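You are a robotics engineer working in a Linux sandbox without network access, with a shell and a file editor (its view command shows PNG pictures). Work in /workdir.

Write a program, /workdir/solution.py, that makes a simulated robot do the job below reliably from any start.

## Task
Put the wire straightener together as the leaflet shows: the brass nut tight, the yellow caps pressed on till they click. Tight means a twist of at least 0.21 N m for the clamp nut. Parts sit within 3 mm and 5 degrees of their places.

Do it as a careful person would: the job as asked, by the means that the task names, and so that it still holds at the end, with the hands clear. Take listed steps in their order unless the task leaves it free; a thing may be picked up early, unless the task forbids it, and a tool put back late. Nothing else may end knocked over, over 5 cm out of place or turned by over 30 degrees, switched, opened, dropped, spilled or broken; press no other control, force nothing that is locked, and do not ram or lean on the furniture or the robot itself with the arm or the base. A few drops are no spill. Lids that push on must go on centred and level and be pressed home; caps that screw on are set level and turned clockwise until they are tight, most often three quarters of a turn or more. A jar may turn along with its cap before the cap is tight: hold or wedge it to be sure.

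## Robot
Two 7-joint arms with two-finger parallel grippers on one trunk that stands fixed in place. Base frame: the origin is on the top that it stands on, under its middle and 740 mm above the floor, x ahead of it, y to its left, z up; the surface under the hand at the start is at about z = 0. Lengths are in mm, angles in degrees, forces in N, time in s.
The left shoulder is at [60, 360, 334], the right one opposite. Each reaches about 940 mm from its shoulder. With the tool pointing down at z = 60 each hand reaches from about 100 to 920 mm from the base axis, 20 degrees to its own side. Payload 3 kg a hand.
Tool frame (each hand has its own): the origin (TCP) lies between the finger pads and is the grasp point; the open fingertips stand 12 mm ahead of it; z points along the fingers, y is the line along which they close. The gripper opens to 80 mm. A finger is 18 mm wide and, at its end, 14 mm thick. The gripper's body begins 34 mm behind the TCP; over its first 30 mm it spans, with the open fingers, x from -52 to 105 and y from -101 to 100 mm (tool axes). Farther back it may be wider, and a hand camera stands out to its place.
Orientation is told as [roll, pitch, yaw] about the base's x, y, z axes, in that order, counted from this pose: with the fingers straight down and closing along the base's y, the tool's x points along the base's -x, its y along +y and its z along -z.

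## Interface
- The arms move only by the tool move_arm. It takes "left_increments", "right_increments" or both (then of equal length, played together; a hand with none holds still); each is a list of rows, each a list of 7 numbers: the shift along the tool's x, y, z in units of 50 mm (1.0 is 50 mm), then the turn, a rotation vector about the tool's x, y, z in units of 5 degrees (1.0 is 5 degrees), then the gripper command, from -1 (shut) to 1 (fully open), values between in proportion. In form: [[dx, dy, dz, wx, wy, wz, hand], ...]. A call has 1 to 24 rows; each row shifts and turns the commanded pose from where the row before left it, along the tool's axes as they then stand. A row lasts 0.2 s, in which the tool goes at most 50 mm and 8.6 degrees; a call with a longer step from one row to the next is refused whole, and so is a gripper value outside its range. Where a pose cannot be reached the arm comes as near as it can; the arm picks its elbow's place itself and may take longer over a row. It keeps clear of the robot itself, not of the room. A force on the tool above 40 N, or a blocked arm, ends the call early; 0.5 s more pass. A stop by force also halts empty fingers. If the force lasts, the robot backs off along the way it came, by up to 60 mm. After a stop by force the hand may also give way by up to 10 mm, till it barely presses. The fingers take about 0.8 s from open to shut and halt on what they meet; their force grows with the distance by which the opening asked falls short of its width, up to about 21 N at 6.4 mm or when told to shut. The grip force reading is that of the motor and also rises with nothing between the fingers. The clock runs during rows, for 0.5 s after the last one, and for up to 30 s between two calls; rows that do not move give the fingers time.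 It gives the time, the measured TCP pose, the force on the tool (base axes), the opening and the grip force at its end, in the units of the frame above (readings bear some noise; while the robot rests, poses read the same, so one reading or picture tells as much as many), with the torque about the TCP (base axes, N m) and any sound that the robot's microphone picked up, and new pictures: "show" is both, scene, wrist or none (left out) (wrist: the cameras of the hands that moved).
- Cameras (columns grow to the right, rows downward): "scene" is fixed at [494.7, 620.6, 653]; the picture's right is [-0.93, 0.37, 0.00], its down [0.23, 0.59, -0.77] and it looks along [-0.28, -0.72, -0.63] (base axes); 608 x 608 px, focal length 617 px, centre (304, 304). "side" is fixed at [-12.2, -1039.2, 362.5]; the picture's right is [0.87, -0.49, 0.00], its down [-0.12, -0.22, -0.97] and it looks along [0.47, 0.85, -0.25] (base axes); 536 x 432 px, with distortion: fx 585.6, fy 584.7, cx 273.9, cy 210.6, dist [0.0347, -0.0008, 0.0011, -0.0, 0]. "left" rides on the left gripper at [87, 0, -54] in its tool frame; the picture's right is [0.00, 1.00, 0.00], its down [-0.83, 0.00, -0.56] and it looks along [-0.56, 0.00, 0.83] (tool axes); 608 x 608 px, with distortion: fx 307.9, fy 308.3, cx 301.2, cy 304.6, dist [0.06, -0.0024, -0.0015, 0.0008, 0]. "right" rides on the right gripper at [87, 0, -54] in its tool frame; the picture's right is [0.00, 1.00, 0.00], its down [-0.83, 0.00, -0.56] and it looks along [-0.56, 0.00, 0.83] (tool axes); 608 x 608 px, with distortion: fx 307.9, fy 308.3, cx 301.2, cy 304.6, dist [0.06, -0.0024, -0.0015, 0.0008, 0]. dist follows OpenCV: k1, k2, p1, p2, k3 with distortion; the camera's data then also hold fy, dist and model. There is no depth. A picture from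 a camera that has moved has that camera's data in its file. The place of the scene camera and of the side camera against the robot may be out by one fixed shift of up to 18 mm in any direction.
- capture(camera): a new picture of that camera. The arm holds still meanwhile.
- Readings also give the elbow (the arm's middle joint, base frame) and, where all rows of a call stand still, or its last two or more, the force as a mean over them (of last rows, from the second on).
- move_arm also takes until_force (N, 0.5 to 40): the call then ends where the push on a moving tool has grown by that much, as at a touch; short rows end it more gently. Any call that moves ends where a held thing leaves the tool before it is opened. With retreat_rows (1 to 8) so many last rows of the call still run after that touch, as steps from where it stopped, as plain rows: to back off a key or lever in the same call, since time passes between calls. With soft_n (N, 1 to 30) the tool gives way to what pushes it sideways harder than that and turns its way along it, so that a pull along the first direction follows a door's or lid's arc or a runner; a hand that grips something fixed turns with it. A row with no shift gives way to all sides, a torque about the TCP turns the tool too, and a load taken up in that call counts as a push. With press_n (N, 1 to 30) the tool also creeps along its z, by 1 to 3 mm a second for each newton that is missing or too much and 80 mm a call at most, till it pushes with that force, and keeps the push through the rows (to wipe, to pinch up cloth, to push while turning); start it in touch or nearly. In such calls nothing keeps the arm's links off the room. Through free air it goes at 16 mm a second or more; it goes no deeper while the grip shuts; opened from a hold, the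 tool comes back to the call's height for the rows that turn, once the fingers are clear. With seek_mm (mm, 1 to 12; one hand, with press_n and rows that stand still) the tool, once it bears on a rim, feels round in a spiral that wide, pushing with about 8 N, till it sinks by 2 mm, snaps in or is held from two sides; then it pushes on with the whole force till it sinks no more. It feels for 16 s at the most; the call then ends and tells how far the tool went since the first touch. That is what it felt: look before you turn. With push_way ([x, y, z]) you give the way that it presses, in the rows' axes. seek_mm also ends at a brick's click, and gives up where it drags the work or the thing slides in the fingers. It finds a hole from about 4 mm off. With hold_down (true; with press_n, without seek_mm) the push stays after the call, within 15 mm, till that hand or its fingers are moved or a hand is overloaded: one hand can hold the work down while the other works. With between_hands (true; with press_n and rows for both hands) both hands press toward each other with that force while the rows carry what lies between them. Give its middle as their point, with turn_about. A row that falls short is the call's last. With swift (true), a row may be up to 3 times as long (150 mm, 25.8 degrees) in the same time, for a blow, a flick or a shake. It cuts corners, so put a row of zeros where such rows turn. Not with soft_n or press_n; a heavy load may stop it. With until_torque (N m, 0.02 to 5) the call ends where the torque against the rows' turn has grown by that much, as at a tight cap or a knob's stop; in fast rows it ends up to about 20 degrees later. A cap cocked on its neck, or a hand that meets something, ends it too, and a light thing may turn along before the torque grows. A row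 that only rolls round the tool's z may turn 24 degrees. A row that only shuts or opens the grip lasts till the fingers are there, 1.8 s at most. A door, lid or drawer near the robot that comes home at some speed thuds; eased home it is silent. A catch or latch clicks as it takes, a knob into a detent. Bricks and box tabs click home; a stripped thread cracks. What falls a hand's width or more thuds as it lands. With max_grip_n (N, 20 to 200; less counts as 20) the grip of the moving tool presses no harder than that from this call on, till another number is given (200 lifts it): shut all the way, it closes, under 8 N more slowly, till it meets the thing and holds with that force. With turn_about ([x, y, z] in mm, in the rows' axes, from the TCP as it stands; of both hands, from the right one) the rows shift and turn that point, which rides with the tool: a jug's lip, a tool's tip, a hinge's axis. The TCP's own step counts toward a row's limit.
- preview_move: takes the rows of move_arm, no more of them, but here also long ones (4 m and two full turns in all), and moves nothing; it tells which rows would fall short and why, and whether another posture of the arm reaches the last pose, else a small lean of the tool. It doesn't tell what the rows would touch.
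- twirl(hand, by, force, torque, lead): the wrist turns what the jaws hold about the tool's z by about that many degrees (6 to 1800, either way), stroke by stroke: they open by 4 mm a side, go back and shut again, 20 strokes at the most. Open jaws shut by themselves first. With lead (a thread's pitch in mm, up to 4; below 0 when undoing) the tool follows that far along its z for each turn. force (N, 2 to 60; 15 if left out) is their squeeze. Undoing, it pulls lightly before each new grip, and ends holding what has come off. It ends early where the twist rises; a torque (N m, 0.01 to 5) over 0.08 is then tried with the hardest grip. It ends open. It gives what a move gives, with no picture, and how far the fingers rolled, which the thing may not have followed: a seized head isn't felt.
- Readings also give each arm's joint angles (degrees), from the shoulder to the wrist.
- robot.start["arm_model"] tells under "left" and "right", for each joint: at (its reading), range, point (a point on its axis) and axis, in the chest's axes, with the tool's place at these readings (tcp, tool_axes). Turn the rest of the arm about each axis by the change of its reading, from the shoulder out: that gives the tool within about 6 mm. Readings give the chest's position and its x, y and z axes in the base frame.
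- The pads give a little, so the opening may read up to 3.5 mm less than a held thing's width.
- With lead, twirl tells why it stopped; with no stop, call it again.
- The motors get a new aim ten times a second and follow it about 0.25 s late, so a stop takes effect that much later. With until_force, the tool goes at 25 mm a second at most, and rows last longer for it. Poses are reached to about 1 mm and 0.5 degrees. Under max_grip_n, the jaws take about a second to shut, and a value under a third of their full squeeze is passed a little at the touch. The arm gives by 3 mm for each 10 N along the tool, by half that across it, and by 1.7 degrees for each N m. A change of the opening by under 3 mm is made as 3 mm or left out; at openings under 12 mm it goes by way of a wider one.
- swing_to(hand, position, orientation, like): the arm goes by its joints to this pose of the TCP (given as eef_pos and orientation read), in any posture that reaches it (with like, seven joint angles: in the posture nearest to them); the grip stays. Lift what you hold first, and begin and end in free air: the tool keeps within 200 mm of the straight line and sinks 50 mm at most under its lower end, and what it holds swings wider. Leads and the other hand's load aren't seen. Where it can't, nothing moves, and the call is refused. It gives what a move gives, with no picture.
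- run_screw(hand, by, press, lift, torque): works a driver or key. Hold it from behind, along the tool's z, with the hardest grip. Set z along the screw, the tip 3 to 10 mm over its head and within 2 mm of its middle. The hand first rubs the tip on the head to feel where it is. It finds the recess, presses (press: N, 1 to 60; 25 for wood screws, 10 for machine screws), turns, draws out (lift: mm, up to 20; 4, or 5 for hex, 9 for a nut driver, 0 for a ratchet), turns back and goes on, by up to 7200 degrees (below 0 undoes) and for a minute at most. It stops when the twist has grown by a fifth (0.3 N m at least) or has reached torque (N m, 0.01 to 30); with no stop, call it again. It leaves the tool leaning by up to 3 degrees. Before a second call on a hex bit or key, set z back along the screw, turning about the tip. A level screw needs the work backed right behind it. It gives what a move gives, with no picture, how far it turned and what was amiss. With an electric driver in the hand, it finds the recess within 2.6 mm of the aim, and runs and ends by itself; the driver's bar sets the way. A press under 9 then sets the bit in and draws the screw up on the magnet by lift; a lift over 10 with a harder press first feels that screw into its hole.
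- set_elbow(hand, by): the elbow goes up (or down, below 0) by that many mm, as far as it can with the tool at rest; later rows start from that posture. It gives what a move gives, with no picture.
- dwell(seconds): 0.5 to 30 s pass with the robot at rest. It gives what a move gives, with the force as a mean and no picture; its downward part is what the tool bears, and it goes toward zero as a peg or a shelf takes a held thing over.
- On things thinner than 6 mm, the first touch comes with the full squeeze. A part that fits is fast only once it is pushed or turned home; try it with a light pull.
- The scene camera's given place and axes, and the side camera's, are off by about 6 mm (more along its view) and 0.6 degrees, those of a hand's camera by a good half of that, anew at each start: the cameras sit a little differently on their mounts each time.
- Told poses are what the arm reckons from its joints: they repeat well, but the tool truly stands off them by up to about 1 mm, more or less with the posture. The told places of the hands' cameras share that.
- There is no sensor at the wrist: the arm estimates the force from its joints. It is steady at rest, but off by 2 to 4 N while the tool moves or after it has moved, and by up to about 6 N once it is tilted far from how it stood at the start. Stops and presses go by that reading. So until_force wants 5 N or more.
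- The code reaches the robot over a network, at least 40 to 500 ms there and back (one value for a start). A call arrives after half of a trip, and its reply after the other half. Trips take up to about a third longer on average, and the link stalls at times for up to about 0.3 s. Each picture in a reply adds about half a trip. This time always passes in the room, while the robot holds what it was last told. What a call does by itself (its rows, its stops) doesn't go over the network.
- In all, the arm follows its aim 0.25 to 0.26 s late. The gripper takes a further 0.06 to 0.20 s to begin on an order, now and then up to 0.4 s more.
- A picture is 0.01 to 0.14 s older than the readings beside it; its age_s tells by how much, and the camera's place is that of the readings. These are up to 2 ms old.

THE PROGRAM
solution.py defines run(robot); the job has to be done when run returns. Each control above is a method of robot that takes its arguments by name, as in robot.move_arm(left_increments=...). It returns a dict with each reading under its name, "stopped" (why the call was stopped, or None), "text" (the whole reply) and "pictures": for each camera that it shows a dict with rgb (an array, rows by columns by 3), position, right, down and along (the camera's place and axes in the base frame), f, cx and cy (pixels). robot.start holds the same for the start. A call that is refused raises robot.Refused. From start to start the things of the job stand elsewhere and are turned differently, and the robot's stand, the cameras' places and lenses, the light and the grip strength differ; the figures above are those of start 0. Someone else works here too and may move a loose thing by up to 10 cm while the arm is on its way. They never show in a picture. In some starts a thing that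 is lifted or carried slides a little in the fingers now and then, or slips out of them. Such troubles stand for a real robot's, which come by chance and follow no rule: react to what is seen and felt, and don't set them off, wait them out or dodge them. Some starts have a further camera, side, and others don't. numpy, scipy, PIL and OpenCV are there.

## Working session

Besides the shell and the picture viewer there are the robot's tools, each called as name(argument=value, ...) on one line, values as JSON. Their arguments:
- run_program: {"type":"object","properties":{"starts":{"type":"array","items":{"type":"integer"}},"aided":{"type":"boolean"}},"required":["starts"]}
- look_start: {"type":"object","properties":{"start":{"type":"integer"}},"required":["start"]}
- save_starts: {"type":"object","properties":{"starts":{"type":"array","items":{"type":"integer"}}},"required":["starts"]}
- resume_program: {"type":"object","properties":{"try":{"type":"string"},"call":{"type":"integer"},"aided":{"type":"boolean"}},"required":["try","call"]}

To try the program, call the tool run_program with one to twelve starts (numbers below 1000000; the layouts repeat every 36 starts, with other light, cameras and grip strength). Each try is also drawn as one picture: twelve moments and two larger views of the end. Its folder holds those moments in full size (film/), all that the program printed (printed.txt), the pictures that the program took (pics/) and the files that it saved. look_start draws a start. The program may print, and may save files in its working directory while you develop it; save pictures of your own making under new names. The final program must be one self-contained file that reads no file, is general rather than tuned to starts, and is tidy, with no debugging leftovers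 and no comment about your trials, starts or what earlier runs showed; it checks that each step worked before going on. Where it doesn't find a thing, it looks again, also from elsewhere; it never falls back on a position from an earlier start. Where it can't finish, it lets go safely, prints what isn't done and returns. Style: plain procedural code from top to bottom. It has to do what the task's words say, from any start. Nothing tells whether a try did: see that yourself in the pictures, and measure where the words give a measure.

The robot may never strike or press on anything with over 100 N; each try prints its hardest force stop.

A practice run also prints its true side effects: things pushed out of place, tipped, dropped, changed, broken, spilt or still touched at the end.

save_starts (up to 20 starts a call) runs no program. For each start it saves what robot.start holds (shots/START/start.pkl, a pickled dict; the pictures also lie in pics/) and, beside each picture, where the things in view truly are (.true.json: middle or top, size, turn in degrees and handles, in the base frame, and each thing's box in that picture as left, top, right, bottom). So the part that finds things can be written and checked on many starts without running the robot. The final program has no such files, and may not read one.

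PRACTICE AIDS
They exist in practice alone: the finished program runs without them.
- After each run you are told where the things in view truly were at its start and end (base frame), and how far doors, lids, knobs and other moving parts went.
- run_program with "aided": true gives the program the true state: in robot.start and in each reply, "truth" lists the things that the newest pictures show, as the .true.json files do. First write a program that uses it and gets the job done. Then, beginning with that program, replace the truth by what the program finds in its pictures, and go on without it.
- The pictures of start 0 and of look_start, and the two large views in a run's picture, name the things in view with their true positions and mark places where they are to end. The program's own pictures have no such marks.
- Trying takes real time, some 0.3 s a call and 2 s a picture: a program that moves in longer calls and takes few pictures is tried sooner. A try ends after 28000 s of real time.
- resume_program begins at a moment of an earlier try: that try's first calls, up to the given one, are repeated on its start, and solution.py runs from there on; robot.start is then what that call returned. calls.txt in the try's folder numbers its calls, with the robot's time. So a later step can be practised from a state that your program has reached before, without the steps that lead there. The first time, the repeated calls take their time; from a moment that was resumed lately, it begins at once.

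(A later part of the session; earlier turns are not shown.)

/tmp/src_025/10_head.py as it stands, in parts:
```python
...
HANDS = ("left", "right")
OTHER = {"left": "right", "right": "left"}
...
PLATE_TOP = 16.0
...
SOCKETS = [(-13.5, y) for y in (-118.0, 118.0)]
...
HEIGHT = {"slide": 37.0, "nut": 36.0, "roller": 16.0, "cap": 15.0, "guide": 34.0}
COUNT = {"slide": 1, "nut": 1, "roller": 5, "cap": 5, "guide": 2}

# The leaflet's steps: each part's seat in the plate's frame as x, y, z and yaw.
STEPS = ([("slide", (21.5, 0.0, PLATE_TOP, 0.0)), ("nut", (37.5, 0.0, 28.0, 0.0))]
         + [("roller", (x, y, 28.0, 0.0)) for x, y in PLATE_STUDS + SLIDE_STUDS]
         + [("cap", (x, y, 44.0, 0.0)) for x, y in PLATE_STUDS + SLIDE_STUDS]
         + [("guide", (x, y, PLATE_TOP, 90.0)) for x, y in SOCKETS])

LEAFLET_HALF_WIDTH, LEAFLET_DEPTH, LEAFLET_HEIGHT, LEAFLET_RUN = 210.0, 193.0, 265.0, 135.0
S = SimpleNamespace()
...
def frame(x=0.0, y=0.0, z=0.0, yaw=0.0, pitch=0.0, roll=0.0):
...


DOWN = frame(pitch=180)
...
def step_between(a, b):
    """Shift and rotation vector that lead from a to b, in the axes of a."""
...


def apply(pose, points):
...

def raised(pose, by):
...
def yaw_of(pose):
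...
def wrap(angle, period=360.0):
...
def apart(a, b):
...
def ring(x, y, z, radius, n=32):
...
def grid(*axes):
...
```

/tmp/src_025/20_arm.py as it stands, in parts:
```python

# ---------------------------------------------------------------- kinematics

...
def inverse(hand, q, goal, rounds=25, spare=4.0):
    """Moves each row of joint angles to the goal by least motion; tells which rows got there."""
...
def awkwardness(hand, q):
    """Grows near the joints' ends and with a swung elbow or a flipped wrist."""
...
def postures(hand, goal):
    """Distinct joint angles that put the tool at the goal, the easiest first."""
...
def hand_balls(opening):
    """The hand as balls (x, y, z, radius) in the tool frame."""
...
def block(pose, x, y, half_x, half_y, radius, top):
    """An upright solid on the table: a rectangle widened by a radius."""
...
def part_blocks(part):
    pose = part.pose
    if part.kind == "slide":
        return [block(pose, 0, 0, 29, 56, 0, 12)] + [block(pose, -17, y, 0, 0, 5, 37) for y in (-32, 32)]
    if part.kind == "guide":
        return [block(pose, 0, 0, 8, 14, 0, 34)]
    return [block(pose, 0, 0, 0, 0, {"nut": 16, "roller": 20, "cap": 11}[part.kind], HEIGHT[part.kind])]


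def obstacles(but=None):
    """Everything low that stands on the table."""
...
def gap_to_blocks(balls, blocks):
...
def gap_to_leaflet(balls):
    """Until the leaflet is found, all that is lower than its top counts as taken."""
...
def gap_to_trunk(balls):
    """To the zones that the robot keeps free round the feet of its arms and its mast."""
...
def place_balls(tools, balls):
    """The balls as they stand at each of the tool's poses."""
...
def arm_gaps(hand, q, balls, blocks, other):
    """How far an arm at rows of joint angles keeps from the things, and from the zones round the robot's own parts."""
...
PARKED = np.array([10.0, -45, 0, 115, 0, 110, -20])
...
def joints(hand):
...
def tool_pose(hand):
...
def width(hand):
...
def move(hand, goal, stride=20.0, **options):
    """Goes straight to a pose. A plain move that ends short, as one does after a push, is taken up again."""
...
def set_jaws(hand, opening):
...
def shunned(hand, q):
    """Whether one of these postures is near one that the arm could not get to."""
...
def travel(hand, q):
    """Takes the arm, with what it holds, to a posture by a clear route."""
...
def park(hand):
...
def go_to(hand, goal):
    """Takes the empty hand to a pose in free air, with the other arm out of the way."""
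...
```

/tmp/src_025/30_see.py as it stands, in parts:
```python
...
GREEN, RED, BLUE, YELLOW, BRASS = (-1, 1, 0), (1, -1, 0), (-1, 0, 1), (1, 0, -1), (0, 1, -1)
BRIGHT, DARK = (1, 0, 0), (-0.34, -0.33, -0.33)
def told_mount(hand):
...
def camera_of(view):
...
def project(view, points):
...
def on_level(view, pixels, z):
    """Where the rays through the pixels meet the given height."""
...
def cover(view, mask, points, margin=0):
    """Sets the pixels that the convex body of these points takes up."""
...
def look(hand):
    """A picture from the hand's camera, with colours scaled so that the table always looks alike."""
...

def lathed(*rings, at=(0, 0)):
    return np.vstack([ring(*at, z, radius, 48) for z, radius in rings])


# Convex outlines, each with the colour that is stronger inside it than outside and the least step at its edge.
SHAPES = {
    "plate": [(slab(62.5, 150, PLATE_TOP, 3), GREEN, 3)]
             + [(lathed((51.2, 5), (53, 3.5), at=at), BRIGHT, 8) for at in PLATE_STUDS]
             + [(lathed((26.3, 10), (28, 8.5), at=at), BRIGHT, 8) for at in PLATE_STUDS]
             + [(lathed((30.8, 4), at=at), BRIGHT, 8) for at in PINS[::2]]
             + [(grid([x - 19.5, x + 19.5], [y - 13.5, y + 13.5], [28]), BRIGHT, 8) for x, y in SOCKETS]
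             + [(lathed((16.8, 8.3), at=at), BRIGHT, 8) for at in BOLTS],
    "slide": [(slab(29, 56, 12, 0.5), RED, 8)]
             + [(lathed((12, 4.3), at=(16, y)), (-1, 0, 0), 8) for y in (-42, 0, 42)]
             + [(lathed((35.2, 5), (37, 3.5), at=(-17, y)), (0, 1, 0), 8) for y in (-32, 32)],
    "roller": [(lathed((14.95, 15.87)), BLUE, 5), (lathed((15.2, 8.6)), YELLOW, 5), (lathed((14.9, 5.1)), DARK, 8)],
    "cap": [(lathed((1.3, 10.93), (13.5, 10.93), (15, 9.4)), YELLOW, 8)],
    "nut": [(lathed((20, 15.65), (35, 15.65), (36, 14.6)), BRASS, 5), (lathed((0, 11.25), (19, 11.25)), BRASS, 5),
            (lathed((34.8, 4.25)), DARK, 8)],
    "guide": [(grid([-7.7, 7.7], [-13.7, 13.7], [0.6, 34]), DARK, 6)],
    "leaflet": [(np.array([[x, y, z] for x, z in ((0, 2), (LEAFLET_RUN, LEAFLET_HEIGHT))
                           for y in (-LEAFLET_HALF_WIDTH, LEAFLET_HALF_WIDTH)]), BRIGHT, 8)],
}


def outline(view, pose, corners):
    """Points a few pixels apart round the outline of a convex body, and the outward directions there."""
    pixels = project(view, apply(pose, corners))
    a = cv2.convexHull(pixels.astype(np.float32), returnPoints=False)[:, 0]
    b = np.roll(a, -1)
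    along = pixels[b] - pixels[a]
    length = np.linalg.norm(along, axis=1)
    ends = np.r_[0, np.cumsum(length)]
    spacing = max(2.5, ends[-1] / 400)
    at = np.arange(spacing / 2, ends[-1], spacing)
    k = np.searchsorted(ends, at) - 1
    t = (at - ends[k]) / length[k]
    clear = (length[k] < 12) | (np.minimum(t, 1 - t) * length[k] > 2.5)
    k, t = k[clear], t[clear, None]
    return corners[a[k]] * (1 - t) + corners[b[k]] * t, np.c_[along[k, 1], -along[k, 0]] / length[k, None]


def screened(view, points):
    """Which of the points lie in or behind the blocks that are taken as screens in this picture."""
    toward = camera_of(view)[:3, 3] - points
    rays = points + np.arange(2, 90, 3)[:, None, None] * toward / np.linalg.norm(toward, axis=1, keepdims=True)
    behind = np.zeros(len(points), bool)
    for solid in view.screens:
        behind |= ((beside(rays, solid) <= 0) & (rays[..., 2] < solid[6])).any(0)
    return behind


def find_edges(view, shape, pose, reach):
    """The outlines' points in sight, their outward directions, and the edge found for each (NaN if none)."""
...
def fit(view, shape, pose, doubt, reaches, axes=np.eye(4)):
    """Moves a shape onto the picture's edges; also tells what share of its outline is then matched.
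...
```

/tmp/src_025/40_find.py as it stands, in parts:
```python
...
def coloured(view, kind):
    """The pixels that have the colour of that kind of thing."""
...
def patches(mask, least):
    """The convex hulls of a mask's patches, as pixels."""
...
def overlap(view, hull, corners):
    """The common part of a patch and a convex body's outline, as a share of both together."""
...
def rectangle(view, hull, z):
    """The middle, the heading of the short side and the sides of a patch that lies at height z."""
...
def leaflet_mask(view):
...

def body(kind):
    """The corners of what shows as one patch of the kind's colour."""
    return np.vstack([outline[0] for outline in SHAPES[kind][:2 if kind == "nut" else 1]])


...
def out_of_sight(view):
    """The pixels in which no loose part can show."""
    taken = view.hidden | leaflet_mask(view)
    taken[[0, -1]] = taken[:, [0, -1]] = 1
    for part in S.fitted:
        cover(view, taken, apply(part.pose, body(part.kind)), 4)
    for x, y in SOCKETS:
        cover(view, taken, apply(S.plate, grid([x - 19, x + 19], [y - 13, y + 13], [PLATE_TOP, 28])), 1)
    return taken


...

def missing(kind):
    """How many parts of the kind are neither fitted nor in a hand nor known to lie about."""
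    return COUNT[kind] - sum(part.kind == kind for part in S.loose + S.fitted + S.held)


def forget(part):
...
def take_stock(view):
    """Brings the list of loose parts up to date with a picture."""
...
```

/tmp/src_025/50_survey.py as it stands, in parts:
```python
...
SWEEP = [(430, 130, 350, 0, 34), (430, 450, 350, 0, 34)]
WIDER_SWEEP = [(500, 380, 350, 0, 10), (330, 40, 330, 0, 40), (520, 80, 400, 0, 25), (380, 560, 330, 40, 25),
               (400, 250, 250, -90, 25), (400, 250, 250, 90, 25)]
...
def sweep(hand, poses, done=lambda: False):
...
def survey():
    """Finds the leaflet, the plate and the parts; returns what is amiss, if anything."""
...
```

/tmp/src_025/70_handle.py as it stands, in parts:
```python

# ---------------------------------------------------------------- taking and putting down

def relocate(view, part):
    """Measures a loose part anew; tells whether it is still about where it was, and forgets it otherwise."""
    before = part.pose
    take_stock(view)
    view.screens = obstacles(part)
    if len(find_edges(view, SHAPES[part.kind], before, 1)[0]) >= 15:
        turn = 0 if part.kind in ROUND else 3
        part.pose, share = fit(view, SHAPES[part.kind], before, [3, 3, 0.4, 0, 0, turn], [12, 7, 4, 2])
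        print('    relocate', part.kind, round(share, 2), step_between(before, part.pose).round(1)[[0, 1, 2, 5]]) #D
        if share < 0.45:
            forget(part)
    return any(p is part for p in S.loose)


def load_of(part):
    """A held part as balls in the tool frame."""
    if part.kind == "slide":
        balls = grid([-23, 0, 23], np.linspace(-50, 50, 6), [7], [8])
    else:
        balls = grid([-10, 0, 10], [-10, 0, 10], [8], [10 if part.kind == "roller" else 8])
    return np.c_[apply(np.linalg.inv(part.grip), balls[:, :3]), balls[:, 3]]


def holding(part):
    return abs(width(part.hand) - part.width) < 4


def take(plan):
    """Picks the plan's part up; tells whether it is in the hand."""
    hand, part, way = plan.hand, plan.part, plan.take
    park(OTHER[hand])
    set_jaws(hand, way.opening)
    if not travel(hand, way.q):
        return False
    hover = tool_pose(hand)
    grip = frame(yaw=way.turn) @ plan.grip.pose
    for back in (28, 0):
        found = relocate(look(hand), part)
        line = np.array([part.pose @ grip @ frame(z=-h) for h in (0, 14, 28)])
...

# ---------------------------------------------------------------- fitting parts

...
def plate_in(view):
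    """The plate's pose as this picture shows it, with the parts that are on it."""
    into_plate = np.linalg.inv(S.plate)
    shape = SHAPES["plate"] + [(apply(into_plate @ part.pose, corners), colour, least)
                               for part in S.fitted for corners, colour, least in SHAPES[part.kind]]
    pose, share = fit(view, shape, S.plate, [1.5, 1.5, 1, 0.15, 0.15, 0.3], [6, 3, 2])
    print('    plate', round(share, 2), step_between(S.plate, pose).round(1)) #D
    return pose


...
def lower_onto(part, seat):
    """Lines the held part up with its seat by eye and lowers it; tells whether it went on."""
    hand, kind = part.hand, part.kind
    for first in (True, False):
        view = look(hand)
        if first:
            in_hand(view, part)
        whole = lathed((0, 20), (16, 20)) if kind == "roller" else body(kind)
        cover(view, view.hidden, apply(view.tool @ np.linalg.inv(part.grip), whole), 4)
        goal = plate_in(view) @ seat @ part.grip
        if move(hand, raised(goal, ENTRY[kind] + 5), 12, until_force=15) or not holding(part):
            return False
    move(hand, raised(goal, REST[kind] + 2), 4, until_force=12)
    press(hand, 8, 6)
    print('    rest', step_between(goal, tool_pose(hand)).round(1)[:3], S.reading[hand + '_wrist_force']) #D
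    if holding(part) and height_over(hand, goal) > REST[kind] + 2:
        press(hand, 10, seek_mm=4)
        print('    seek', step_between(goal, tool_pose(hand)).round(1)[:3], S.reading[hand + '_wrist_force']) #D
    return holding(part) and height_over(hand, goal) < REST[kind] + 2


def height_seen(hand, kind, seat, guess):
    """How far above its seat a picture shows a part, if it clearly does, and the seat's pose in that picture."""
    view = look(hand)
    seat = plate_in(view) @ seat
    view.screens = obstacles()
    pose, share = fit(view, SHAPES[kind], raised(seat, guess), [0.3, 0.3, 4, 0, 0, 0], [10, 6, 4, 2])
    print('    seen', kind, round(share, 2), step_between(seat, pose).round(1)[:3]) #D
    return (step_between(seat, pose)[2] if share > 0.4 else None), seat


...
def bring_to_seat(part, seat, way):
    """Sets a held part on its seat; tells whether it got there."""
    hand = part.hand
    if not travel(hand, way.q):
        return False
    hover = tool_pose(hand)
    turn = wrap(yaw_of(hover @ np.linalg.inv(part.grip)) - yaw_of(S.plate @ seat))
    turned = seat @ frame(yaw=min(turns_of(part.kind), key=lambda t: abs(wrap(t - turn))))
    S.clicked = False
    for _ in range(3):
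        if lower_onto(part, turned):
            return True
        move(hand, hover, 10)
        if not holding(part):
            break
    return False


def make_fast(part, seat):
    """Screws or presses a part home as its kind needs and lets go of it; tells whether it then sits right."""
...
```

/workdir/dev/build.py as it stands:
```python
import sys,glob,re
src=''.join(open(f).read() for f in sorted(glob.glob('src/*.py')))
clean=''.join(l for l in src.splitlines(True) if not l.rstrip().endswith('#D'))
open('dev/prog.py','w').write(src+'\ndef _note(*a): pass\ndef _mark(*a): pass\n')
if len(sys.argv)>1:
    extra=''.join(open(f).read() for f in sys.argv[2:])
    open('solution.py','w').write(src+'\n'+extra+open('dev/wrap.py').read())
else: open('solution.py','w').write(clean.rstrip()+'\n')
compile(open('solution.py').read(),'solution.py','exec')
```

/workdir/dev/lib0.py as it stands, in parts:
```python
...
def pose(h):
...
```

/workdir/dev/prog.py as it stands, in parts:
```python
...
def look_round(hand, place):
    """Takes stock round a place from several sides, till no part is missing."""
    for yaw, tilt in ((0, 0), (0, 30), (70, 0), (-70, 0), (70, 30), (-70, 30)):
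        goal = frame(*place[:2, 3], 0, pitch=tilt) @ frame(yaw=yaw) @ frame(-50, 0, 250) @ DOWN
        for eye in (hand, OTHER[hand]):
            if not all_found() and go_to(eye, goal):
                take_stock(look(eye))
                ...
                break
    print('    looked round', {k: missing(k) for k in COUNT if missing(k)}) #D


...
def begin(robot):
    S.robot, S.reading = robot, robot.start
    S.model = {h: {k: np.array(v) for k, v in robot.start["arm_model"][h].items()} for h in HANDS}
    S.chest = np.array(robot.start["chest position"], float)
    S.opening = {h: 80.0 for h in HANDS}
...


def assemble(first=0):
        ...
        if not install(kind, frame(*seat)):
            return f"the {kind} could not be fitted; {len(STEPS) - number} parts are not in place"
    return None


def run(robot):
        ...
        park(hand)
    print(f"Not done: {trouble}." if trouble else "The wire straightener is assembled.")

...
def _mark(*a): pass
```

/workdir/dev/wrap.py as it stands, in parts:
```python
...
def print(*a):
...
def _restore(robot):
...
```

```bash
cd /workdir && export OMP_NUM_THREADS=1; python3 - <<'E'
def sub(f,a,b,n=1):
    s=open(f).read(); assert s.count(a)>=1,(f,a); 
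    if n==1: assert s.count(a)==1,(f,a,s.count(a))
    open(f,'w').write(s.replace(a,b))
H='src/10_head.py'
sub(H,'''COUNT = {"slide": 1, "nut": 1, "roller": 5, "cap": 5, "guide": 2}
''','''COUNT = {"slide": 1, "nut": 1, "roller": 5, "cap": 5, "guide": 2}
ROUND = ("nut", "roller", "cap")

# How a part can lie: its turn about its own axis, and how far its top has then tipped toward +x.
UPRIGHT, UPTURNED = (0, 0), (0, 180)
FALLEN = {"slide": [], "nut": [(0, 78), (0, 90), UPTURNED], "roller": [(0, 90)], "cap": [(0, 90), UPTURNED],
          "guide": [(0, 90), (90, 90), UPTURNED]}
''')
sub(H,'''# ---------------------------------------------------------------- kinematics''','''# ---------------------------------------------------------------- kinematics''') if False else None
s=open(H).read().rstrip()+'''


def lathed(*rings, at=(0, 0)):
    return np.vstack([ring(*at, z, radius, 48) for z, radius in rings])


# ---------------------------------------------------------------- parts

SOLID = {"slide": grid([-29, 29], [-56, 56], [0, 12]), "nut": lathed((0, 11.25), (20, 15.6), (36, 15.6)),
         "roller": lathed((0, 20), (16, 20)), "cap": lathed((0, 11), (15, 11)), "guide": grid([-8, 8], [-14, 14], [0, 34])}


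def new_part(kind, pose, lie=UPRIGHT):
    """A part whose pose is a level frame on the ground under its middle."""
    return SimpleNamespace(kind=kind, pose=pose, lie=lie, score=0.0)


def own_frame(part):
    """The part's own frame as seen from its pose."""
    turn = frame(pitch=part.lie[1]) @ frame(yaw=part.lie[0])
    corners = apply(turn, SOLID[part.kind])
    low, high = corners.min(0), corners.max(0)
    return frame(*-(low + high)[:2] / 2, -low[2]) @ turn


def solid_of(part):
    return apply(own_frame(part), SOLID[part.kind])


def turns_of(part):
    """The turns about the vertical after which a part looks the same."""
    if part.kind == "slide" or part.lie not in (UPRIGHT, UPTURNED):
        return (0,)
    return range(0, 360, 15) if part.kind in ROUND else (0, 180)


def alike(a, b):
    """Whether two parts are of one kind and lie in the same way."""
    turn = min(abs(wrap(yaw_of(a.pose) + t - yaw_of(b.pose))) for t in turns_of(a))
    return a.kind == b.kind and a.lie == b.lie and turn < 45


'''
open(H,'w').write(s)

A='src/20_arm.py'
sub(A,'''    if part.kind == "guide":
        return [block(pose, 0, 0, 8, 14, 0, 34)]
    return [block(pose, 0, 0, 0, 0, {"nut": 16, "roller": 20, "cap": 11}[part.kind], HEIGHT[part.kind])]
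''','''    half_x, half_y, top = solid_of(part).max(0)
    if len(turns_of(part)) > 2:
        return [block(pose, 0, 0, 0, 0, half_x, top)]
    return [block(pose, 0, 0, half_x, half_y, 0, top)]
''')

V='src/30_see.py'
sub(V,'''def lathed(*rings, at=(0, 0)):
    return np.vstack([ring(*at, z, radius, 48) for z, radius in rings])


''','')
sub(V,'''    "roller": [(lathed((14.95, 15.87)), BLUE, 5), (lathed((15.2, 8.6)), YELLOW, 5), (lathed((14.9, 5.1)), DARK, 8)],
''','''    "roller": [],
''')
sub(V,'''(lathed((0, 11.25), (19, 11.25)), BRASS, 5),
            (lathed((34.8, 4.25)), DARK, 8)],''','''(lathed((0, 11.25), (19, 11.25)), BRASS, 5)],''')
sub(V,'''BRIGHT, 8)],
}

''','''BRIGHT, 8)],
}

# Round marks that show only on a face turned to the camera: the face's frame, radius, colour and least step.
MARKS = {
    "slide": [],
    "roller": [(frame(z=8, pitch=pitch) @ frame(z=z), radius, colour, least) for pitch in (0, 180)
               for z, radius, colour, least in ((6.95, 15.87, BLUE, 5), (7.2, 8.6, YELLOW, 5), (6.9, 5.1, DARK, 8))],
    "cap": [(frame(z=0.5, pitch=180), 5.3, DARK, 8)],
    "nut": [(frame(z=34.8), 4.25, DARK, 8)],
    "guide": [(frame(8 * s, 0, 20, pitch=90 * s), 5.6, BRIGHT, 8) for s in (1, -1)],
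}


def marks_of(view, part, pose):
    """The outlines of a part's marks that face the camera."""
    shape = []
    for face, radius, colour, least in MARKS[part.kind]:
        face = own_frame(part) @ face
        eye = apply(np.linalg.inv(pose @ face), camera_of(view)[:3, 3])
        if eye[2] > 0.25 * np.linalg.norm(eye):
            shape.append((apply(face, lathed((0, radius))), colour, least))
    return shape


def shape_of(view, part, pose):
    own = own_frame(part)
    return [(apply(own, corners), *look) for corners, *look in SHAPES[part.kind]] + marks_of(view, part, pose)

''')

F='src/40_find.py'
s=open(F).read()
a=s.index('def body(kind):'); 
s=s[:a]+'''def body(part):
    """The corners of what shows as one patch of the part's colour."""
    own = lathed((14.95, 15.87)) if part.kind == "roller" else SOLID[part.kind]
    return apply(own_frame(part), own)


def ground(x, y):
    """The height of the table, or of the plate where that is."""
    local = apply(np.linalg.inv(S.plate), np.array([x, y, 0.0]))
    return PLATE_TOP if abs(local[0]) < 62.5 and abs(local[1]) < 150 else 0.0


def guesses(view, hull, kind, lie):
    """Parts that lie in this way and would show much like the patch, the likeliest first."""
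    part = new_part(kind, np.eye(4), lie)
    corners = body(part)
    middle = (corners.min(0) + corners.max(0)) / 2
    moments = cv2.moments(hull)
    centre = np.array([moments["m10"], moments["m01"]]) / moments["m00"]
    z = ground(*on_level(view, centre, middle[2] + PLATE_TOP)[0, :2])
    x, y, _ = on_level(view, centre, z + middle[2])[0]
    if kind == "slide":
        yaws = rectangle(view, hull, z + middle[2])[2] + np.array([0, 180])
    else:
        yaws = np.arange(0, 360 / len(turns_of(part)), 20)
    poses = [frame(x, y, z, yaw) @ frame(*-middle[:2]) for yaw in yaws]
    rated = sorted(((overlap(view, hull, apply(pose, corners)), pose) for pose in poses), key=lambda r: -r[0])
    return [new_part(kind, pose, lie) for share, pose in rated[:6] if share > 0.42]


def rate(view, hull, part):
    """Fits a guess to the picture, scores it, and tells how much speaks for it with its marks and what is known."""
    turn = 10 * (len(turns_of(part)) <= 2)
    part.pose, share = fit(view, shape_of(view, part, part.pose), part.pose, [3, 3, 0, 0, 0, turn], [5, 3, 2])
    part.score = share * overlap(view, hull, apply(part.pose, body(part)))
    points, normals, edges = find_edges(view, marks_of(view, part, part.pose), part.pose, 2)
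    on_mark = np.abs(((project(view, apply(part.pose, points)) - edges) * normals).sum(1)) < 1
    known = any(apart(part.pose, p.pose) < 18 and alike(part, p) for p in S.loose)
    return part.score + 0.3 * on_mark.sum() / max(len(on_mark), 8) + 0.08 * known - 0.1 * (part.lie != UPRIGHT)


def identify(view, hull, kinds):
    """The part that explains a patch best, if any does."""
    best, found = 0, None
    for group in ([UPRIGHT], [UPTURNED], [(0, 78), (0, 90), (90, 90)]):
        if group[0] not in (UPRIGHT, UPTURNED) and found and found.score > 0.85:
            break
        for kind, lie in ((kind, lie) for kind in kinds for lie in group if lie in [UPRIGHT] + FALLEN[kind]):
            for part in guesses(view, hull, kind, lie):
                merit = rate(view, hull, part)
                if part.score > 0.45 and merit > best:
                    best, found = merit, part
    return found


def out_of_sight(view):
    """The pixels in which no loose part can show."""
    taken = view.hidden | leaflet_mask(view)
    taken[[0, -1]] = taken[:, [0, -1]] = 1
    for part in S.fitted:
        cover(view, taken, apply(part.pose, body(part)), 4)
    for x, y in SOCKETS:
        cover(view, taken, apply(S.plate, grid([x - 19, x + 19], [y - 13, y + 13], [PLATE_TOP, 28])), 1)
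    return taken


def sightings(view, taken):
    """The loose parts that a picture shows whole."""
    rim = cv2.dilate(taken, np.ones((3, 3), np.uint8))
    found = []
    for kinds in (["slide"], ["cap", "nut"], ["roller"], ["guide"]):
        for hull in patches(coloured(view, kinds[0]) & (taken == 0), 25):
            x, y, _ = on_level(view, hull.mean(0), 10)[0]
            if -50 < x < 720 and abs(y) < 850 and not rim[hull[:, 1], hull[:, 0]].any():
                part = identify(view, hull, kinds)
                if part and all(apart(part.pose, other.pose) > 20 for other in found):
                    found.append(part)
    return found


'''+s[s.index('def missing(kind):'):]
s=s.replace("apply(part.pose, body(part.kind))","apply(part.pose, body(part))")
open(F,'w').write(s)
E
sed -n '/^def take_stock/,$p' src/40_find.py | head -30; tail -c 300 src/10_head.py; head -5 src/20_arm.py
```

```text
def take_stock(view):
    """Brings the list of loose parts up to date with a picture."""
    taken = out_of_sight(view)
    seen = sightings(view, taken)
    for part in list(S.loose):
        twin = next((s for s in seen if apart(s.pose, part.pose) < 18), None)
        if twin:
            seen = [s for s in seen if s is not twin]
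            if twin.score > (0.45 if twin.kind == part.kind else part.score):
                vars(part).update(vars(twin))
            continue
        place = cover(view, np.zeros_like(taken), apply(part.pose, body(part))) > 0
        if place.any() and not taken[place].any() and coloured(view, part.kind)[place].mean() < 0.1:
            forget(part)
    for part in seen:
        S.loose.append(part)
        if missing(part.kind) < 0:
            forget(min((p for p in S.loose if p.kind == part.kind), key=lambda p: p.score))
    return range(0, 360, 15) if part.kind in ROUND else (0, 180)


def alike(a, b):
    """Whether two parts are of one kind and lie in the same way."""
    turn = min(abs(wrap(yaw_of(a.pose) + t - yaw_of(b.pose))) for t in turns_of(a))
    return a.kind == b.kind and a.lie == b.lie and turn < 45



# ---------------------------------------------------------------- kinematics

def forward(hand, q):
    """Tool poses, joint points and joint axes for rows of joint angles."""
```

```bash
cd /workdir && export OMP_NUM_THREADS=1; python3 - <<'E'
s=open('src/10_head.py').read().rstrip()+'\n\n'; open('src/10_head.py','w').write(s)
E
cat > src/60_plan.py <<'E'


# ---------------------------------------------------------------- planning

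CARRY_HEIGHT = 78.0
RELAY_COST = 150.0
LEANS = (0, 14, 22, 29, 35)


def tip_depth(lean):
    """How far the fingertips reach below the TCP."""
    return 12 * np.cos(np.radians(lean)) + 9 * np.sin(np.radians(abs(lean)))


def new_grip(pose, across, turns):
    """The tool's pose as seen from a part's, the width between the fingers, and the turns that it may be given."""
    return SimpleNamespace(pose=pose, width=float(across), turns=turns)


def grips_of(part, lean=0, rough=False):
    """Ways to hold a part. Rough ones do for moving it out of a tight place, but not for fitting it."""
    length, across, top = np.ptp(solid_of(part), axis=0)
    if part.kind == "slide":
        sides = [(-17, 0, 28, yaw, 74) for yaw in (0, 180)]
        if rough:
            sides += [(-17, y, 28, yaw, 10) for y in (-32, 32) for yaw in range(0, 360, 30)]
    elif part.lie not in (UPRIGHT, UPTURNED):
        sides = [(0, 0, top / 2 + 4, yaw, length if yaw % 180 else across) for yaw in (0, 90, 180, 270)]
    elif part.kind == "guide":
        sides = [(0, 0, 30, 90, 16), (0, 0, 30, 0, 28)]
        if rough:
            sides += [(0, 0, 30, yaw, 27) for yaw in (65, 115)]
    else:
        z = {"nut": 31 if part.lie == UPRIGHT else 16, "roller": 14, "cap": 16.5}[part.kind]
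        sides = [(x, 0, z, 0, across) for x in ((0, -4, 4) if rough else (0,))]
    lowest = (14.5 if part.kind == "slide" else 2) + tip_depth(lean) - 6 * np.cos(np.radians(lean))
    return [new_grip(frame(x, y, max(z - 6, lowest), yaw, -lean) @ frame(z=6) @ DOWN, size, turns_of(part))
            for x, y, z, yaw, size in sides]


def turnovers(part):
    """Pairs of grips: to take a fallen part leaning one way, and to put it down leaning the other."""
    held = apply(own_frame(part), np.array([0, 0, {"nut": 28, "roller": 8, "cap": 7.5, "guide": 18}[part.kind]]))
    solid = solid_of(part) - held
    pairs = []
    for yaw, before, after in ((180, 32, -48), (0, 48, -32)):
        height = -apply(frame(pitch=after - before), solid)[:, 2].min()
        back = max(0, *((2 + tip_depth(lean) - z) / np.cos(np.radians(lean))
                        for z, lean in ((held[2], before), (height, after))))
        tool, across = frame(z=back, yaw=yaw) @ DOWN, np.ptp(solid[:, 1])
        pairs.append((new_grip(frame(*held, pitch=before) @ tool, across, turns_of(part)),
                      new_grip(frame(z=height, pitch=after) @ tool, across, (0,))))
    return pairs


def hand_room(tools, opening, blocks):
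    balls = place_balls(tools, hand_balls(opening)).reshape(-1, 4)
    return min(gap_to_blocks(balls, blocks), gap_to_leaflet(balls) - 6, gap_to_trunk(balls) - S.wariness)


def follow(hand, q, tools):
    """The postures in which the tool passes these poses, as far as it gets."""
    path = []
    for tool in tools:
        q, there = inverse(hand, q, tool, rounds=8)
        if not there[0]:
            break
        path.append(q[0])
    return np.array(path)


def best_way(hand, pose, grip, gaps, but=None):
    """The easiest straight way down to a grip on a part at this pose, with the jaws wider by one of the gaps."""
    x, y = pose[:2, 3] - S.model[hand]["point"][0][:2]
    if np.hypot(x, y) > 830:
        return None
    blocks = obstacles(but)
    heights = np.linspace(0, max(30, CARRY_HEIGHT - pose[2, 3]), 7) / -grip.pose[2, 2]
    options = []
    for turn in grip.turns:
        tool = pose @ frame(yaw=turn) @ grip.pose
        line = np.array([tool @ frame(z=-h) for h in heights])
        for gap in gaps:
            room = hand_room(line, grip.width + gap, blocks)
            if room > 1.2:
                wrist = wrap(yaw_of(tool) - np.degrees(np.arctan2(y, x)))
                cost = 3 * (gaps[0] - gap) + 60 / min(room, 12) + abs(wrist) / 20 + S.random.random() * S.whim
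                options.append(SimpleNamespace(cost=cost, turn=turn, line=line, opening=grip.width + gap))
                break
    ways = []
    for way in sorted(options, key=lambda option: option.cost):
        for q in postures(hand, way.line[0])[:3]:
            path = follow(hand, q, way.line)
            if len(path) >= 6 and not shunned(hand, path[-1]):
                balls = hand_balls(way.opening)
                things, robot = arm_gaps(hand, path, balls[balls[:, 3] > 7.5], blocks, PARKED)
                if things > 1 and robot > -1:
                    way.q, way.cost = path[-1], way.cost + awkwardness(hand, path).max() + max(0, 50 - robot) / 3
                    ways.append(way)
                    break
        if len(ways) == 3:
            break
    return min(ways, key=lambda w: w.cost, default=None)


def way_to_take(hand, part, grip):
    gaps = [gap for gap in (24, 14, 8) if grip.width + gap <= 80] or [80 - grip.width]
    return best_way(hand, part.pose, grip, gaps, part)


def way_to_put(hand, pose, grip, but=None):
    return best_way(hand, pose, grip, (6,), but)


def plans_for(parts, endings):
    """Ways to take one of the parts with a hand and a grip with which it can be fitted."""
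    plans = []
    for hand, grip, put in endings:
        for part in parts:
            take = part.lie == UPRIGHT and way_to_take(hand, part, grip)
            if take:
                cost = take.cost + put.cost + 10 * (np.abs(joints(hand) - PARKED).max() < 8)
                plans.append(SimpleNamespace(cost=cost, hand=hand, part=part, grip=grip, take=take, put=put, seat=True))
    return plans


def free_spots(part):
    """Places on the table with much room round them, the most central first."""
    blocks = obstacles(part)
    reach = 65 if part.kind == "slide" else 22
    spots = []
    for x, y in grid(np.arange(140, 520, 20), np.arange(-420, 421, 20)):
        ball = np.array([[x, y, 0, reach]])
        room = min(gap_to_blocks(ball, blocks), gap_to_leaflet(ball) - 30, gap_to_trunk(ball) - 60)
        if room > 8:
            spots.append((np.hypot(x - 330, y) / 12 - min(room, 30), x, y))
    return [(x, y) for _, x, y in sorted(spots)]


def way_to_spot(hand, part, grip, endings=()):
    """An easy way to put a part down on a free place from which one of the endings, if given, can follow."""
    grip = new_grip(grip.pose, grip.width, range(0, 360, 30))
    for x, y in free_spots(part)[:80:4]:
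        put = way_to_put(hand, frame(x, y), grip, part)
        if put and put.cost < 90:
            pose, part.pose = part.pose, frame(x, y, 0, put.turn)
            possible = not endings or any(plan.cost < RELAY_COST for plan in plans_for([part], endings))
            part.pose = pose
            if possible:
                return put
    return None


def relay_for(parts, endings=()):
    """A way to move one of the parts to a free place; a fallen one is turned toward upright if there is room."""
    stages = [[(part, *pair) for part in parts if part.lie != UPRIGHT for pair in turnovers(part)]]
    stages += [[(part, grip, grip) for part in parts for grip in grips_of(part, lean, True)] for lean in LEANS]
    for stage in stages:
        takes = [(way_to_take(hand, part, grip), hand, part, grip, last) for part, grip, last in stage for hand in HANDS]
        for take, hand, part, grip, last in sorted((t for t in takes if t[0]), key=lambda t: t[0].cost)[:6]:
            put = way_to_spot(hand, part, last, endings if part.lie == UPRIGHT else ())
            if put:
                return SimpleNamespace(cost=take.cost + put.cost + RELAY_COST, hand=hand, part=part, grip=grip,
                                       take=take, put=put, seat=False)
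    return None


def make_plan(kind, seat):
    """Which part to take with which hand, and where to bring it: to its seat or first to a free place."""
    parts = [part for part in S.loose if part.kind == kind]
    seated = new_part(kind, S.plate @ seat)
    endings = [(hand, grip, way_to_put(hand, seated.pose, grip)) for hand in HANDS for grip in grips_of(seated)]
    endings = [ending for ending in endings if ending[2]]
    plans = plans_for(parts, endings)
    if endings and min((plan.cost for plan in plans), default=np.inf) > RELAY_COST + 40:
        plans += filter(None, [relay_for(parts, endings)])
    if not plans:
        crowded = parts if endings else [seated]
        plans += filter(None, [relay_for([p for p in S.loose if any(0 < apart(p.pose, c.pose) < 130 for c in crowded)])])
    return min(plans, key=lambda plan: plan.cost, default=None)
E
python3 - <<'E'
F='src/70_handle.py'
s=open(F).read()
s='''

# ---------------------------------------------------------------- taking and putting down

def relocate(view, part):
    """Measures a loose part anew; tells whether it still lies about where and how it did."""
    before = new_part(part.kind, part.pose, part.lie)
    take_stock(view)
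    view.screens = obstacles(part)
    shape = shape_of(view, before, before.pose)
    if alike(before, part) and len(find_edges(view, shape, before.pose, 1)[0]) >= 15:
        turn = 3 * (len(turns_of(part)) <= 2)
        part.pose, share = fit(view, shape, before.pose, [3, 3, 0.4, 0, 0, turn], [12, 7, 4, 2])
        print('    relocate', part.kind, part.lie, round(share, 2), step_between(before.pose, part.pose).round(1)[[0, 1, 2, 5]]) #D
        if share < 0.45:
            forget(part)
    return alike(before, part) and any(p is part for p in S.loose)


def load_of(part):
    """A held part as balls in the tool frame."""
    solid = solid_of(part)
    spans = [np.linspace(a + 6, b - 6, 2 + int((b - a) / 20)) for a, b in zip(solid.min(0), solid.max(0))]
    balls = grid(*spans, [7])
    return np.c_[apply(np.linalg.inv(part.grip), balls[:, :3]), balls[:, 3]]


def holding(part):
    return abs(width(part.hand) - part.width) < 4


def reach_for(plan):
    """Brings the open fingers round the plan's part by eye; tells whether they got there."""
    hand, part, way = plan.hand, plan.part, plan.take
    for back in (28, 0):
        if not relocate(look(hand), part):
            print('    not as thought', part.kind, part.lie) #D
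            return False
        line = np.array([part.pose @ frame(yaw=way.turn) @ plan.grip.pose @ frame(z=-h) for h in (back, 0, 14, 28)])
        if hand_room(line, way.opening, obstacles(part)) < -1:
            print('    no room') #D
            return False
        stopped = move(hand, line[0], 15, until_force=12)
        if stopped or np.linalg.norm(step_between(tool_pose(hand), line[0])[:3]) > 3.5:
            print('    fell short', step_between(tool_pose(hand), line[0]).round(1)) #D
            S.shunned.append((hand, way.q))
            S.wariness += 0 if stopped else 3
            return False
    return True


def take(plan):
    """Picks the plan's part up; tells whether it is in the hand."""
    hand, part, way = plan.hand, plan.part, plan.take
    park(OTHER[hand])
    set_jaws(hand, way.opening)
    if not travel(hand, way.q):
        return False
    hover = tool_pose(hand)
    if reach_for(plan):
        set_jaws(hand, 0)
        print('    grip', width(hand), S.reading[hand + '_grip_force']) #D
        part.hand, part.grip, part.width = hand, frame(yaw=way.turn) @ plan.grip.pose, width(hand)
        forget(part)
        if -5 < part.width - plan.grip.width < 2:
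            S.held = [part]
        else:
            set_jaws(hand, way.opening)
    move(hand, hover)
    return bool(S.held) and holding(part)


def in_hand(view, part):
    """Measures how a held part sits in the fingers: sunk between them or, failing that, also shifted or tipped."""
    loose = [2, 0.7, 1, 0.1, 1.5, 1.0 * (part.kind == "slide")]
    sliding = loose if part.kind == "slide" else [0, 0.7, 1.5, 0, 0, 0]
    trials = [(sunk, 0, sliding, 0) for sunk in (0, 3, 6, 9)]
    trials += [(sunk, tipped, loose, 0.2) for tipped in (0, 7, -7, 16, -16, 26, -26) for sunk in (0, 4)]
    best, pose = 0.35, view.tool @ np.linalg.inv(part.grip)
    for sunk, tipped, doubt, handicap in trials:
        start = view.tool @ frame(z=sunk, pitch=tipped) @ np.linalg.inv(part.grip)
        fitted, share = fit(view, shape_of(view, part, start), start, doubt, [8, 5, 3, 2], part.grip)
        if share - handicap > best + 0.05:
            best, pose = share - handicap, fitted
        if best > 0.7:
            break
    print('    in hand', round(best, 2), step_between(np.eye(4), np.linalg.inv(view.tool) @ pose @ part.grip).round(1), width(view.hand)) #D
    part.grip = np.linalg.inv(pose) @ view.tool


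def let_go(part):
    """Opens the jaws a little and backs the hand out of reach of everything."""
    hand = part.hand
    set_jaws(hand, min(80, part.width + 7))
    S.held = []
    tool = tool_pose(hand)
    move(hand, tool @ frame(z=min(-30, (tool[2, 3] - CARRY_HEIGHT - 12) / -tool[2, 2])))


def put_down(part, way):
    """Sets a held part down on the table; tells whether it got there."""
    hand = part.hand
    if not travel(hand, way.q):
        return False
    in_hand(look(hand), part)
    goal = way.line[0]
    low = apply(goal @ np.linalg.inv(part.grip), solid_of(part))[:, 2].min()
    if not move(hand, raised(goal, 8 - low), 15, until_force=12):
        move(hand, raised(goal, -2 - low), 2.5, until_force=6)
    if not holding(part):
        return False
    print('    put', (tool_pose(hand)[2, 3] - goal[2, 3]).round(1), low.round(1)) #D
    let_go(part)
    return True


def set_aside(part):
    """Gets rid of a held part on a free place; tells whether that worked."""
    for _ in range(3):
        way = holding(part) and way_to_spot(part.hand, part, new_grip(part.grip, part.width, (0,)))
        if way and put_down(part, way):
            return True
    return False


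'''+s[s.index('# ---------------------------------------------------------------- fitting parts'):]
def sub(a,b):
    global s
    assert s.count(a)==1,a; s=s.replace(a,b)
sub("for corners, colour, least in SHAPES[part.kind]]","for corners, colour, least in shape_of(view, part, part.pose)]")
sub('''        whole = lathed((0, 20), (16, 20)) if kind == "roller" else body(kind)
        cover(view, view.hidden, apply(view.tool @ np.linalg.inv(part.grip), whole), 4)''','''        cover(view, view.hidden, apply(view.tool @ np.linalg.inv(part.grip), solid_of(part)), 4)''')
sub('''    pose, share = fit(view, SHAPES[kind], raised(seat, guess), [0.3, 0.3, 4, 0, 0, 0], [10, 6, 4, 2])''','''    shape = shape_of(view, new_part(kind, seat), seat)
    pose, share = fit(view, shape, raised(seat, guess), [0.3, 0.3, 4, 0, 0, 0], [10, 6, 4, 2])''')
sub("min(turns_of(part.kind),","min(turns_of(part),")
open(F,'w').write(s)
E
cat > src/90_run.py <<'E'


# ---------------------------------------------------------------- the job

def all_found():
    return not any(map(missing, COUNT))


def look_round(hand, place, least=0):
    """Takes stock round a place from several sides: so many times at least, and till no part is missing."""
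    for yaw, tilt in ((0, 0), (80, 0), (-80, 0), (0, 30), (70, 30), (-70, 30)):
        goal = frame(*place[:2, 3], 0, pitch=tilt) @ frame(yaw=yaw) @ frame(-30, 0, 150 if least > 0 else 250) @ DOWN
        for eye in (hand, OTHER[hand]):
            if (least > 0 or not all_found()) and go_to(eye, goal):
                take_stock(look(eye))
                hand, least = eye, least - 1
                break
    print('    looked round', {k: missing(k) for k in COUNT if missing(k)}) #D


def find_again(hand):
    """Looks for what has been moved or has fallen, and at each such part from two sides."""
    known = list(S.loose)
    take_stock(look(hand))
    look_round(hand, tool_pose(hand))
    for part in [p for p in S.loose if all(p is not k for k in known)]:
        look_round(hand, part.pose, 2)
        print('    found', part.kind, part.lie, part.pose[:3, 3].round(), round(yaw_of(part.pose)), round(part.score, 2)) #D


def search(kind):
    for hand in HANDS:
        sweep(hand, SWEEP + WIDER_SWEEP, lambda: not missing(kind))


def install(kind, seat):
    S.shunned, S.wariness = [], 2.0
    for attempt in range(14):
        S.whim = min(15.0 * attempt, 60.0)
        if not any(part.kind == kind for part in S.loose):
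            search(kind)
        if not any(part.kind == kind for part in S.loose):
            _mark('notfound') #D
            return False
        plan = make_plan(kind, seat)
        if plan is None:
            print('  no plan') #D
            _mark('noplan') #D
            if S.wariness <= -2:
                return False
            S.shunned, S.wariness = [], -2.0
            continue
        hand, part = plan.hand, plan.part
        print('  plan', part.kind, part.lie, hand, round(plan.cost), part.pose[:2, 3].round(), 'lean', round(np.degrees(np.arccos(min(1, -plan.grip.pose[2, 2])))), 'w', round(plan.grip.width), '' if plan.seat else plan.put.line[0][:2, 3].round()) #D
        if take(plan):
            if not plan.seat:
                put_down(part, plan.put)
            elif bring_to_seat(part, seat, plan.put):
                return make_fast(part, seat)
        if S.held and holding(part) and not set_aside(part) and holding(part):
            _mark('trouble') #D
            return False
        if S.held:
            print('  LOST', kind, tool_pose(hand)[:3, 3].round(), width(hand)) #D
            _mark('lost') #D
            S.held = []
            set_jaws(hand, 60)
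            move(hand, raised(tool_pose(hand), max(0, CARRY_HEIGHT + 30 - tool_pose(hand)[2, 3])))
        if not all_found():
            find_again(hand)
    return False


def begin(robot):
    S.robot, S.reading = robot, robot.start
    S.model = {h: {k: np.array(v) for k, v in robot.start["arm_model"][h].items()} for h in HANDS}
    S.chest = np.array(robot.start["chest position"], float)
    S.opening = {h: 80.0 for h in HANDS}
    S.mount = {h: told_mount(h) for h in HANDS}
    S.tint = {}
    S.random, S.whim, S.wariness = np.random.default_rng(0), 0.0, 2.0
    S.plate = S.leaflet = None
    S.loose, S.held, S.fitted = [], [], []
    S.clicked, S.shunned = False, []


def assemble(first=0):
    for number, (kind, seat) in list(enumerate(STEPS))[first:]:
        _mark('step%d' % number) #D
        if not install(kind, frame(*seat)):
            return f"the {kind} could not be fitted; {len(STEPS) - number} parts are not in place"
    return None


def run(robot):
    begin(robot)
    trouble = survey() or assemble()
    for hand in HANDS:
        park(hand)
    print(f"Not done: {trouble}." if trouble else "The wire straightener is assembled.")
E
python3 dev/build.py dbg; cat dev/plan_all.py; grep -n "ROUND\|HEIGHT\[" src/*.py
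```

```text
import sys; sys.path.insert(0,'dev')
from off import *
import os
KINDS=os.environ.get("KINDS","slide nut roller cap guide")
def layout(n):
    L,R=setup('013_start0'); run='x_start%d'%n
    S.reading=dict(S.reading)
    for h in HANDS: S.reading[h+'_joint angles']=list(PARKED)
    x,y,_=truth(run)['plate']; S.leaflet=tleaf(run); S.loose=tparts(run)
    S.plate=frame(*truth(run)['true'])
def fake(hand,q,opening,part=None):
    if np.abs(joints(hand)-q).max()<1: return ''
    balls=np.vstack([hand_balls(opening)]+([load_of(part)] if part else [])); t=time.time()
    r=find_route(hand,joints(hand),q,balls); S.reading[hand+'_joint angles']=list(q); t=time.time()-t
    return '!NOROUTE' if r is None else '(%.0fs)'%t if t>2 else ''
if __name__=='__main__':
  for n in map(int,sys.argv[1:]):
    layout(n); out=[]; t=time.time()
    for kind,seat in [s for s in STEPS if s[0] in KINDS]:
        seat=frame(*seat); txt=kind[0]
        for k in range(3):
            p=make_plan(kind,seat)
            if p is None:
                txt+=' NONE'+str([xyy(q.pose)[[0,1,3]].tolist() for q in S.loose if q.kind==kind]); break
            txt+=p.hand[0].upper()+'%d'%p.take.cost+('f' if abs(p.take.q[4])>80 else '')+'/%d'%p.put.cost+('f' if abs(p.put.q[4])>80 else '')+('^%d'%p.grip.lean if p.grip.lean else '')
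            txt+=fake(OTHER[p.hand],PARKED,60)+fake(p.hand,p.take.q,p.take.opening)
            S.loose=[q for q in S.loose if q is not p.part]; p.part.grip=frame(yaw=p.take.turn)@p.grip.pose
            txt+=fake(p.hand,p.put.q,p.grip.width,p.part)
            if p.spot is None:
                p.part.pose=S.plate@seat; S.fitted.append(p.part); break
            p.part.pose=p.spot; txt+='>'; S.loose.append(p.part)
        out.append(txt)
    print(n,xyy(S.plate)[:2].round(),' '.join(out),'%.0fs'%(time.time()-t),flush=True)
src/10_head.py:30:ROUND = ("nut", "roller", "cap")
src/10_head.py:134:    return range(0, 360, 15) if part.kind in ROUND else (0, 180)
src/70_handle.py:181:    top = frame(-17, 0, 12) if kind == "slide" else frame(z=HEIGHT[kind])
```

```bash
cd /workdir && export OMP_NUM_THREADS=1; cat > dev/t10.py <<'E'
def _fix():
    S.wariness=2.0
    for p in S.loose+S.fitted+S.held:
        if not hasattr(p,'lie'): p.lie=UPRIGHT
def _tell(kind):
    for t in S.reading.get('truth',{}).get('things',[]) if isinstance(S.reading.get('truth'),dict) else S.reading.get('truth',[]):
        if kind in t.get('name',''): print('      truth',{k:v for k,v in t.items() if k in('centre','size','yaw','tilt')})
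def topple(part,flip=False):
    if flip: part.pose=part.pose@frame(yaw=180)
    takes=[(way_to_take(h,part,g),h,g,l) for g,l in turnovers(part) for h in HANDS]
    for tk,h,g,l in sorted((t for t in takes if t[0]),key=lambda t:t[0].cost):
        put=way_to_spot(h,part,l)
        if put: break
    else:
        print('no way',part.kind); return None
    plan=SimpleNamespace(hand=h,part=part,grip=g,take=tk,put=put)
    print('topple',part.kind,part.lie,h,round(tk.cost),round(put.cost),put.line[0][:3,3].round())
    global relocate
    keep=relocate
    if flip: relocate=lambda v,p:True
    ok=take(plan); relocate=keep
    if not ok: print('take failed'); S.held=[]; return None
    put_down(part,put)
    known=list(S.loose); _mark('toppled'); find_again(h)
    new=[p for p in S.loose if all(p is not k for k in known)]
    return new[0] if new else None
def pick(kind):
    c=[p for p in S.loose if p.kind==kind and p.lie==UPRIGHT]
    return min(c,key=lambda p:np.hypot(p.pose[0,3]-380,0.3*p.pose[1,3]))
def run(robot):
    _restore(robot); _fix()
    for kind,n in (('cap',2),('cap',1),('roller',2),('nut',2),('guide',2)):
        p=topple(pick(kind))
        if p and n>1: p=topple(p,True)
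    _mark('end')
    _bi.print('\n'.join(_TXT))
E
python3 dev/resume.py 025_start20 step0 dev/t10.py
```

```text
call 90
```

resume_program(try="025_start20", call=90)

```text
start 20: the program ran to its end; ended at 904 s after 414 calls; force stops 0; side effects: none; picture: runs/026_start20/film.png
truly, at the start (base frame, mm): roller slide middle [116.0, -169.0, 19.0], turned 177.0 degrees; grooved roller middle [212.0, 108.0, 8.0], turned -90.0 degrees; grooved roller middle [211.0, 245.0, 8.0], turned -65.0 degrees; grooved roller middle [344.0, 310.0, 8.0], turned 155.0 degrees; grooved roller middle [441.0, 368.0, 8.0], turned -91.0 degrees; grooved roller middle [440.0, 95.0, 8.0], turned 109.0 degrees; wire guide middle [360.0, 167.0, 17.0], turned -153.0 degrees; wire guide middle [478.0, 309.0, 17.0], turned 66.0 degrees; clamp nut middle [422.0, -334.0, 18.0], turned -31.0 degrees; stud cap middle [206.0, -86.0, 8.0], turned -148.0 degrees; stud cap middle [413.0, -393.0, 8.0], turned -81.0 degrees; stud cap middle [304.0, -441.0, 8.0], turned 24.0 degrees; stud cap middle [364.0, -253.0, 8.0], turned -139.0 degrees; stud cap middle [398.0, -125.0, 8.0], turned 128.0 degrees; leaflet middle [631.0, -67.0, 133.0], turned -91.0 degrees
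truly, at the end (base frame, mm): roller slide middle [116.0, -169.0, 19.0], turned 177.0 degrees; grooved roller middle [212.0, 108.0, 8.0], turned -90.0 degrees; grooved roller middle [211.0, 245.0, 8.0], turned -65.0 degrees; grooved roller middle [344.0, 310.0, 8.0], turned 155.0 degrees; grooved roller middle [183.0, 3.0, 20.0], turned -1.0 degrees; grooved roller middle [456.0, 4.0, 20.0], turned 30.0 degrees; wire guide middle [441.0, -80.0, 8.0], turned -90.0 degrees; wire guide middle [478.0, 309.0, 17.0], turned 66.0 degrees; clamp nut middle [436.0, 70.0, 15.0], turned -84.0 degrees; stud cap middle [206.0, -86.0, 8.0], turned -148.0 degrees; stud cap middle [413.0, -393.0, 8.0], turned -81.0 degrees; stud cap middle [304.0, -441.0, 8.0], turned 24.0 degrees; stud cap middle [364.0, -253.0, 8.0], turned -139.0 degrees; stud cap middle [398.0, -125.0, 8.0], turned 128.0 degrees; leaflet middle [631.0, -67.0, 133.0], turned -91.0 degrees
  78   289     looked round {}
  78   289     found roller (0, 0) [212. 108.   0.] 0 0.96
  78   289 topple roller (0, 0) left 12 40 [200.   7.  32.]
  90   316     grip 39.1 40.4
  98   328     in hand 0.42 [-1.7 -0.2 -2.8  0.  -6.6  0. ] 39.1
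 100   336       ! stopped in row 5 (left hand): the force on the tool changed by as much as was asked; the commanded pose now li []
 100   336     put -3.8 4.8
 131   387     looked round {}
 141   406     looked round {}
 141   406     found nut (0, 90) [ 454. -398.    0.] -57 0.53
 158   435     looked round {}
 158   435     found cap (0, 0) [ 398. -125.    0.] 0 0.83
 171   456     looked round {}
 171   456     found roller (0, 90) [454.   3.   0.] -56 0.71
 185   480     looked round {}
 185   480     found roller (0, 90) [183.   1.   0.] -94 0.82
 185   480 topple nut (0, 0) right 10 22 [440.  80.  17.]
 197   503     relocate nut (0, 0) 0.64 [-0.1  0.  -0.   0. ]
 199   509     relocate nut (0, 0) 0.87 [0.4 0.5 0.2 0. ]
 201   514     grip 31.2 39.7
 211   531     in hand 0.47 [-0.   0.2 -0.3  0.   0.  -0. ] 31.2
 213   539       ! stopped in row 4 (right hand): the force on the tool changed by as much as was asked; the commanded pose now l []
 213   539     put -0.6 0.3
 243   595     looked round {'roller': 2}
 257   618     looked round {}
 257   618     found nut (0, 78) [436.  71.   0.] 56 0.54
 273   647     looked round {}
 273   647     found roller (0, 0) [212. 109.   0.] 0 0.89
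 273   647 no way nut
 273   647 topple guide (0, 0) right 16 40 [440. -86.  17.]
 278   658     relocate guide (0, 0) 0.96 [ 1.2 -1.4 -0.5 -1.8]
 280   663     relocate guide (0, 0) 0.81 [ 0.5 -0.1 -0.1 -0.7]
 282   668     grip 28.1 40.3
 292   684     in hand 0.92 [ 0.   0.2 -0.2 -0.  -0.   0. ] 28.1
 294   692       ! stopped in row 5 (right hand): the force on the tool changed by as much as was asked; the commanded pose now l []
 294   692     put 1.0 0.1
 317   732     looked round {}
 324   745     looked round {}
 324   745     found guide (0, 90) [440. -80.   0.] -91 0.89
 359   806     looked round {'roller': 2}
 359   806     found cap (0, 0) [206. -86.   0.] 0 0.64
 384   850     looked round {'roller': 2}
 384   850     found roller (0, 0) [210. 245.   0.] 0 0.83
 400   878     looked round {}
 400   878     found roller (0, 0) [212. 109.   0.] 0 0.88
 414   903     looked round {}
 414   903     found roller (0, 90) [455.   4.   0.] -58 0.61
 414   903 no way guide
 414   903 no way guide real 571 s, cpu 93 s
```

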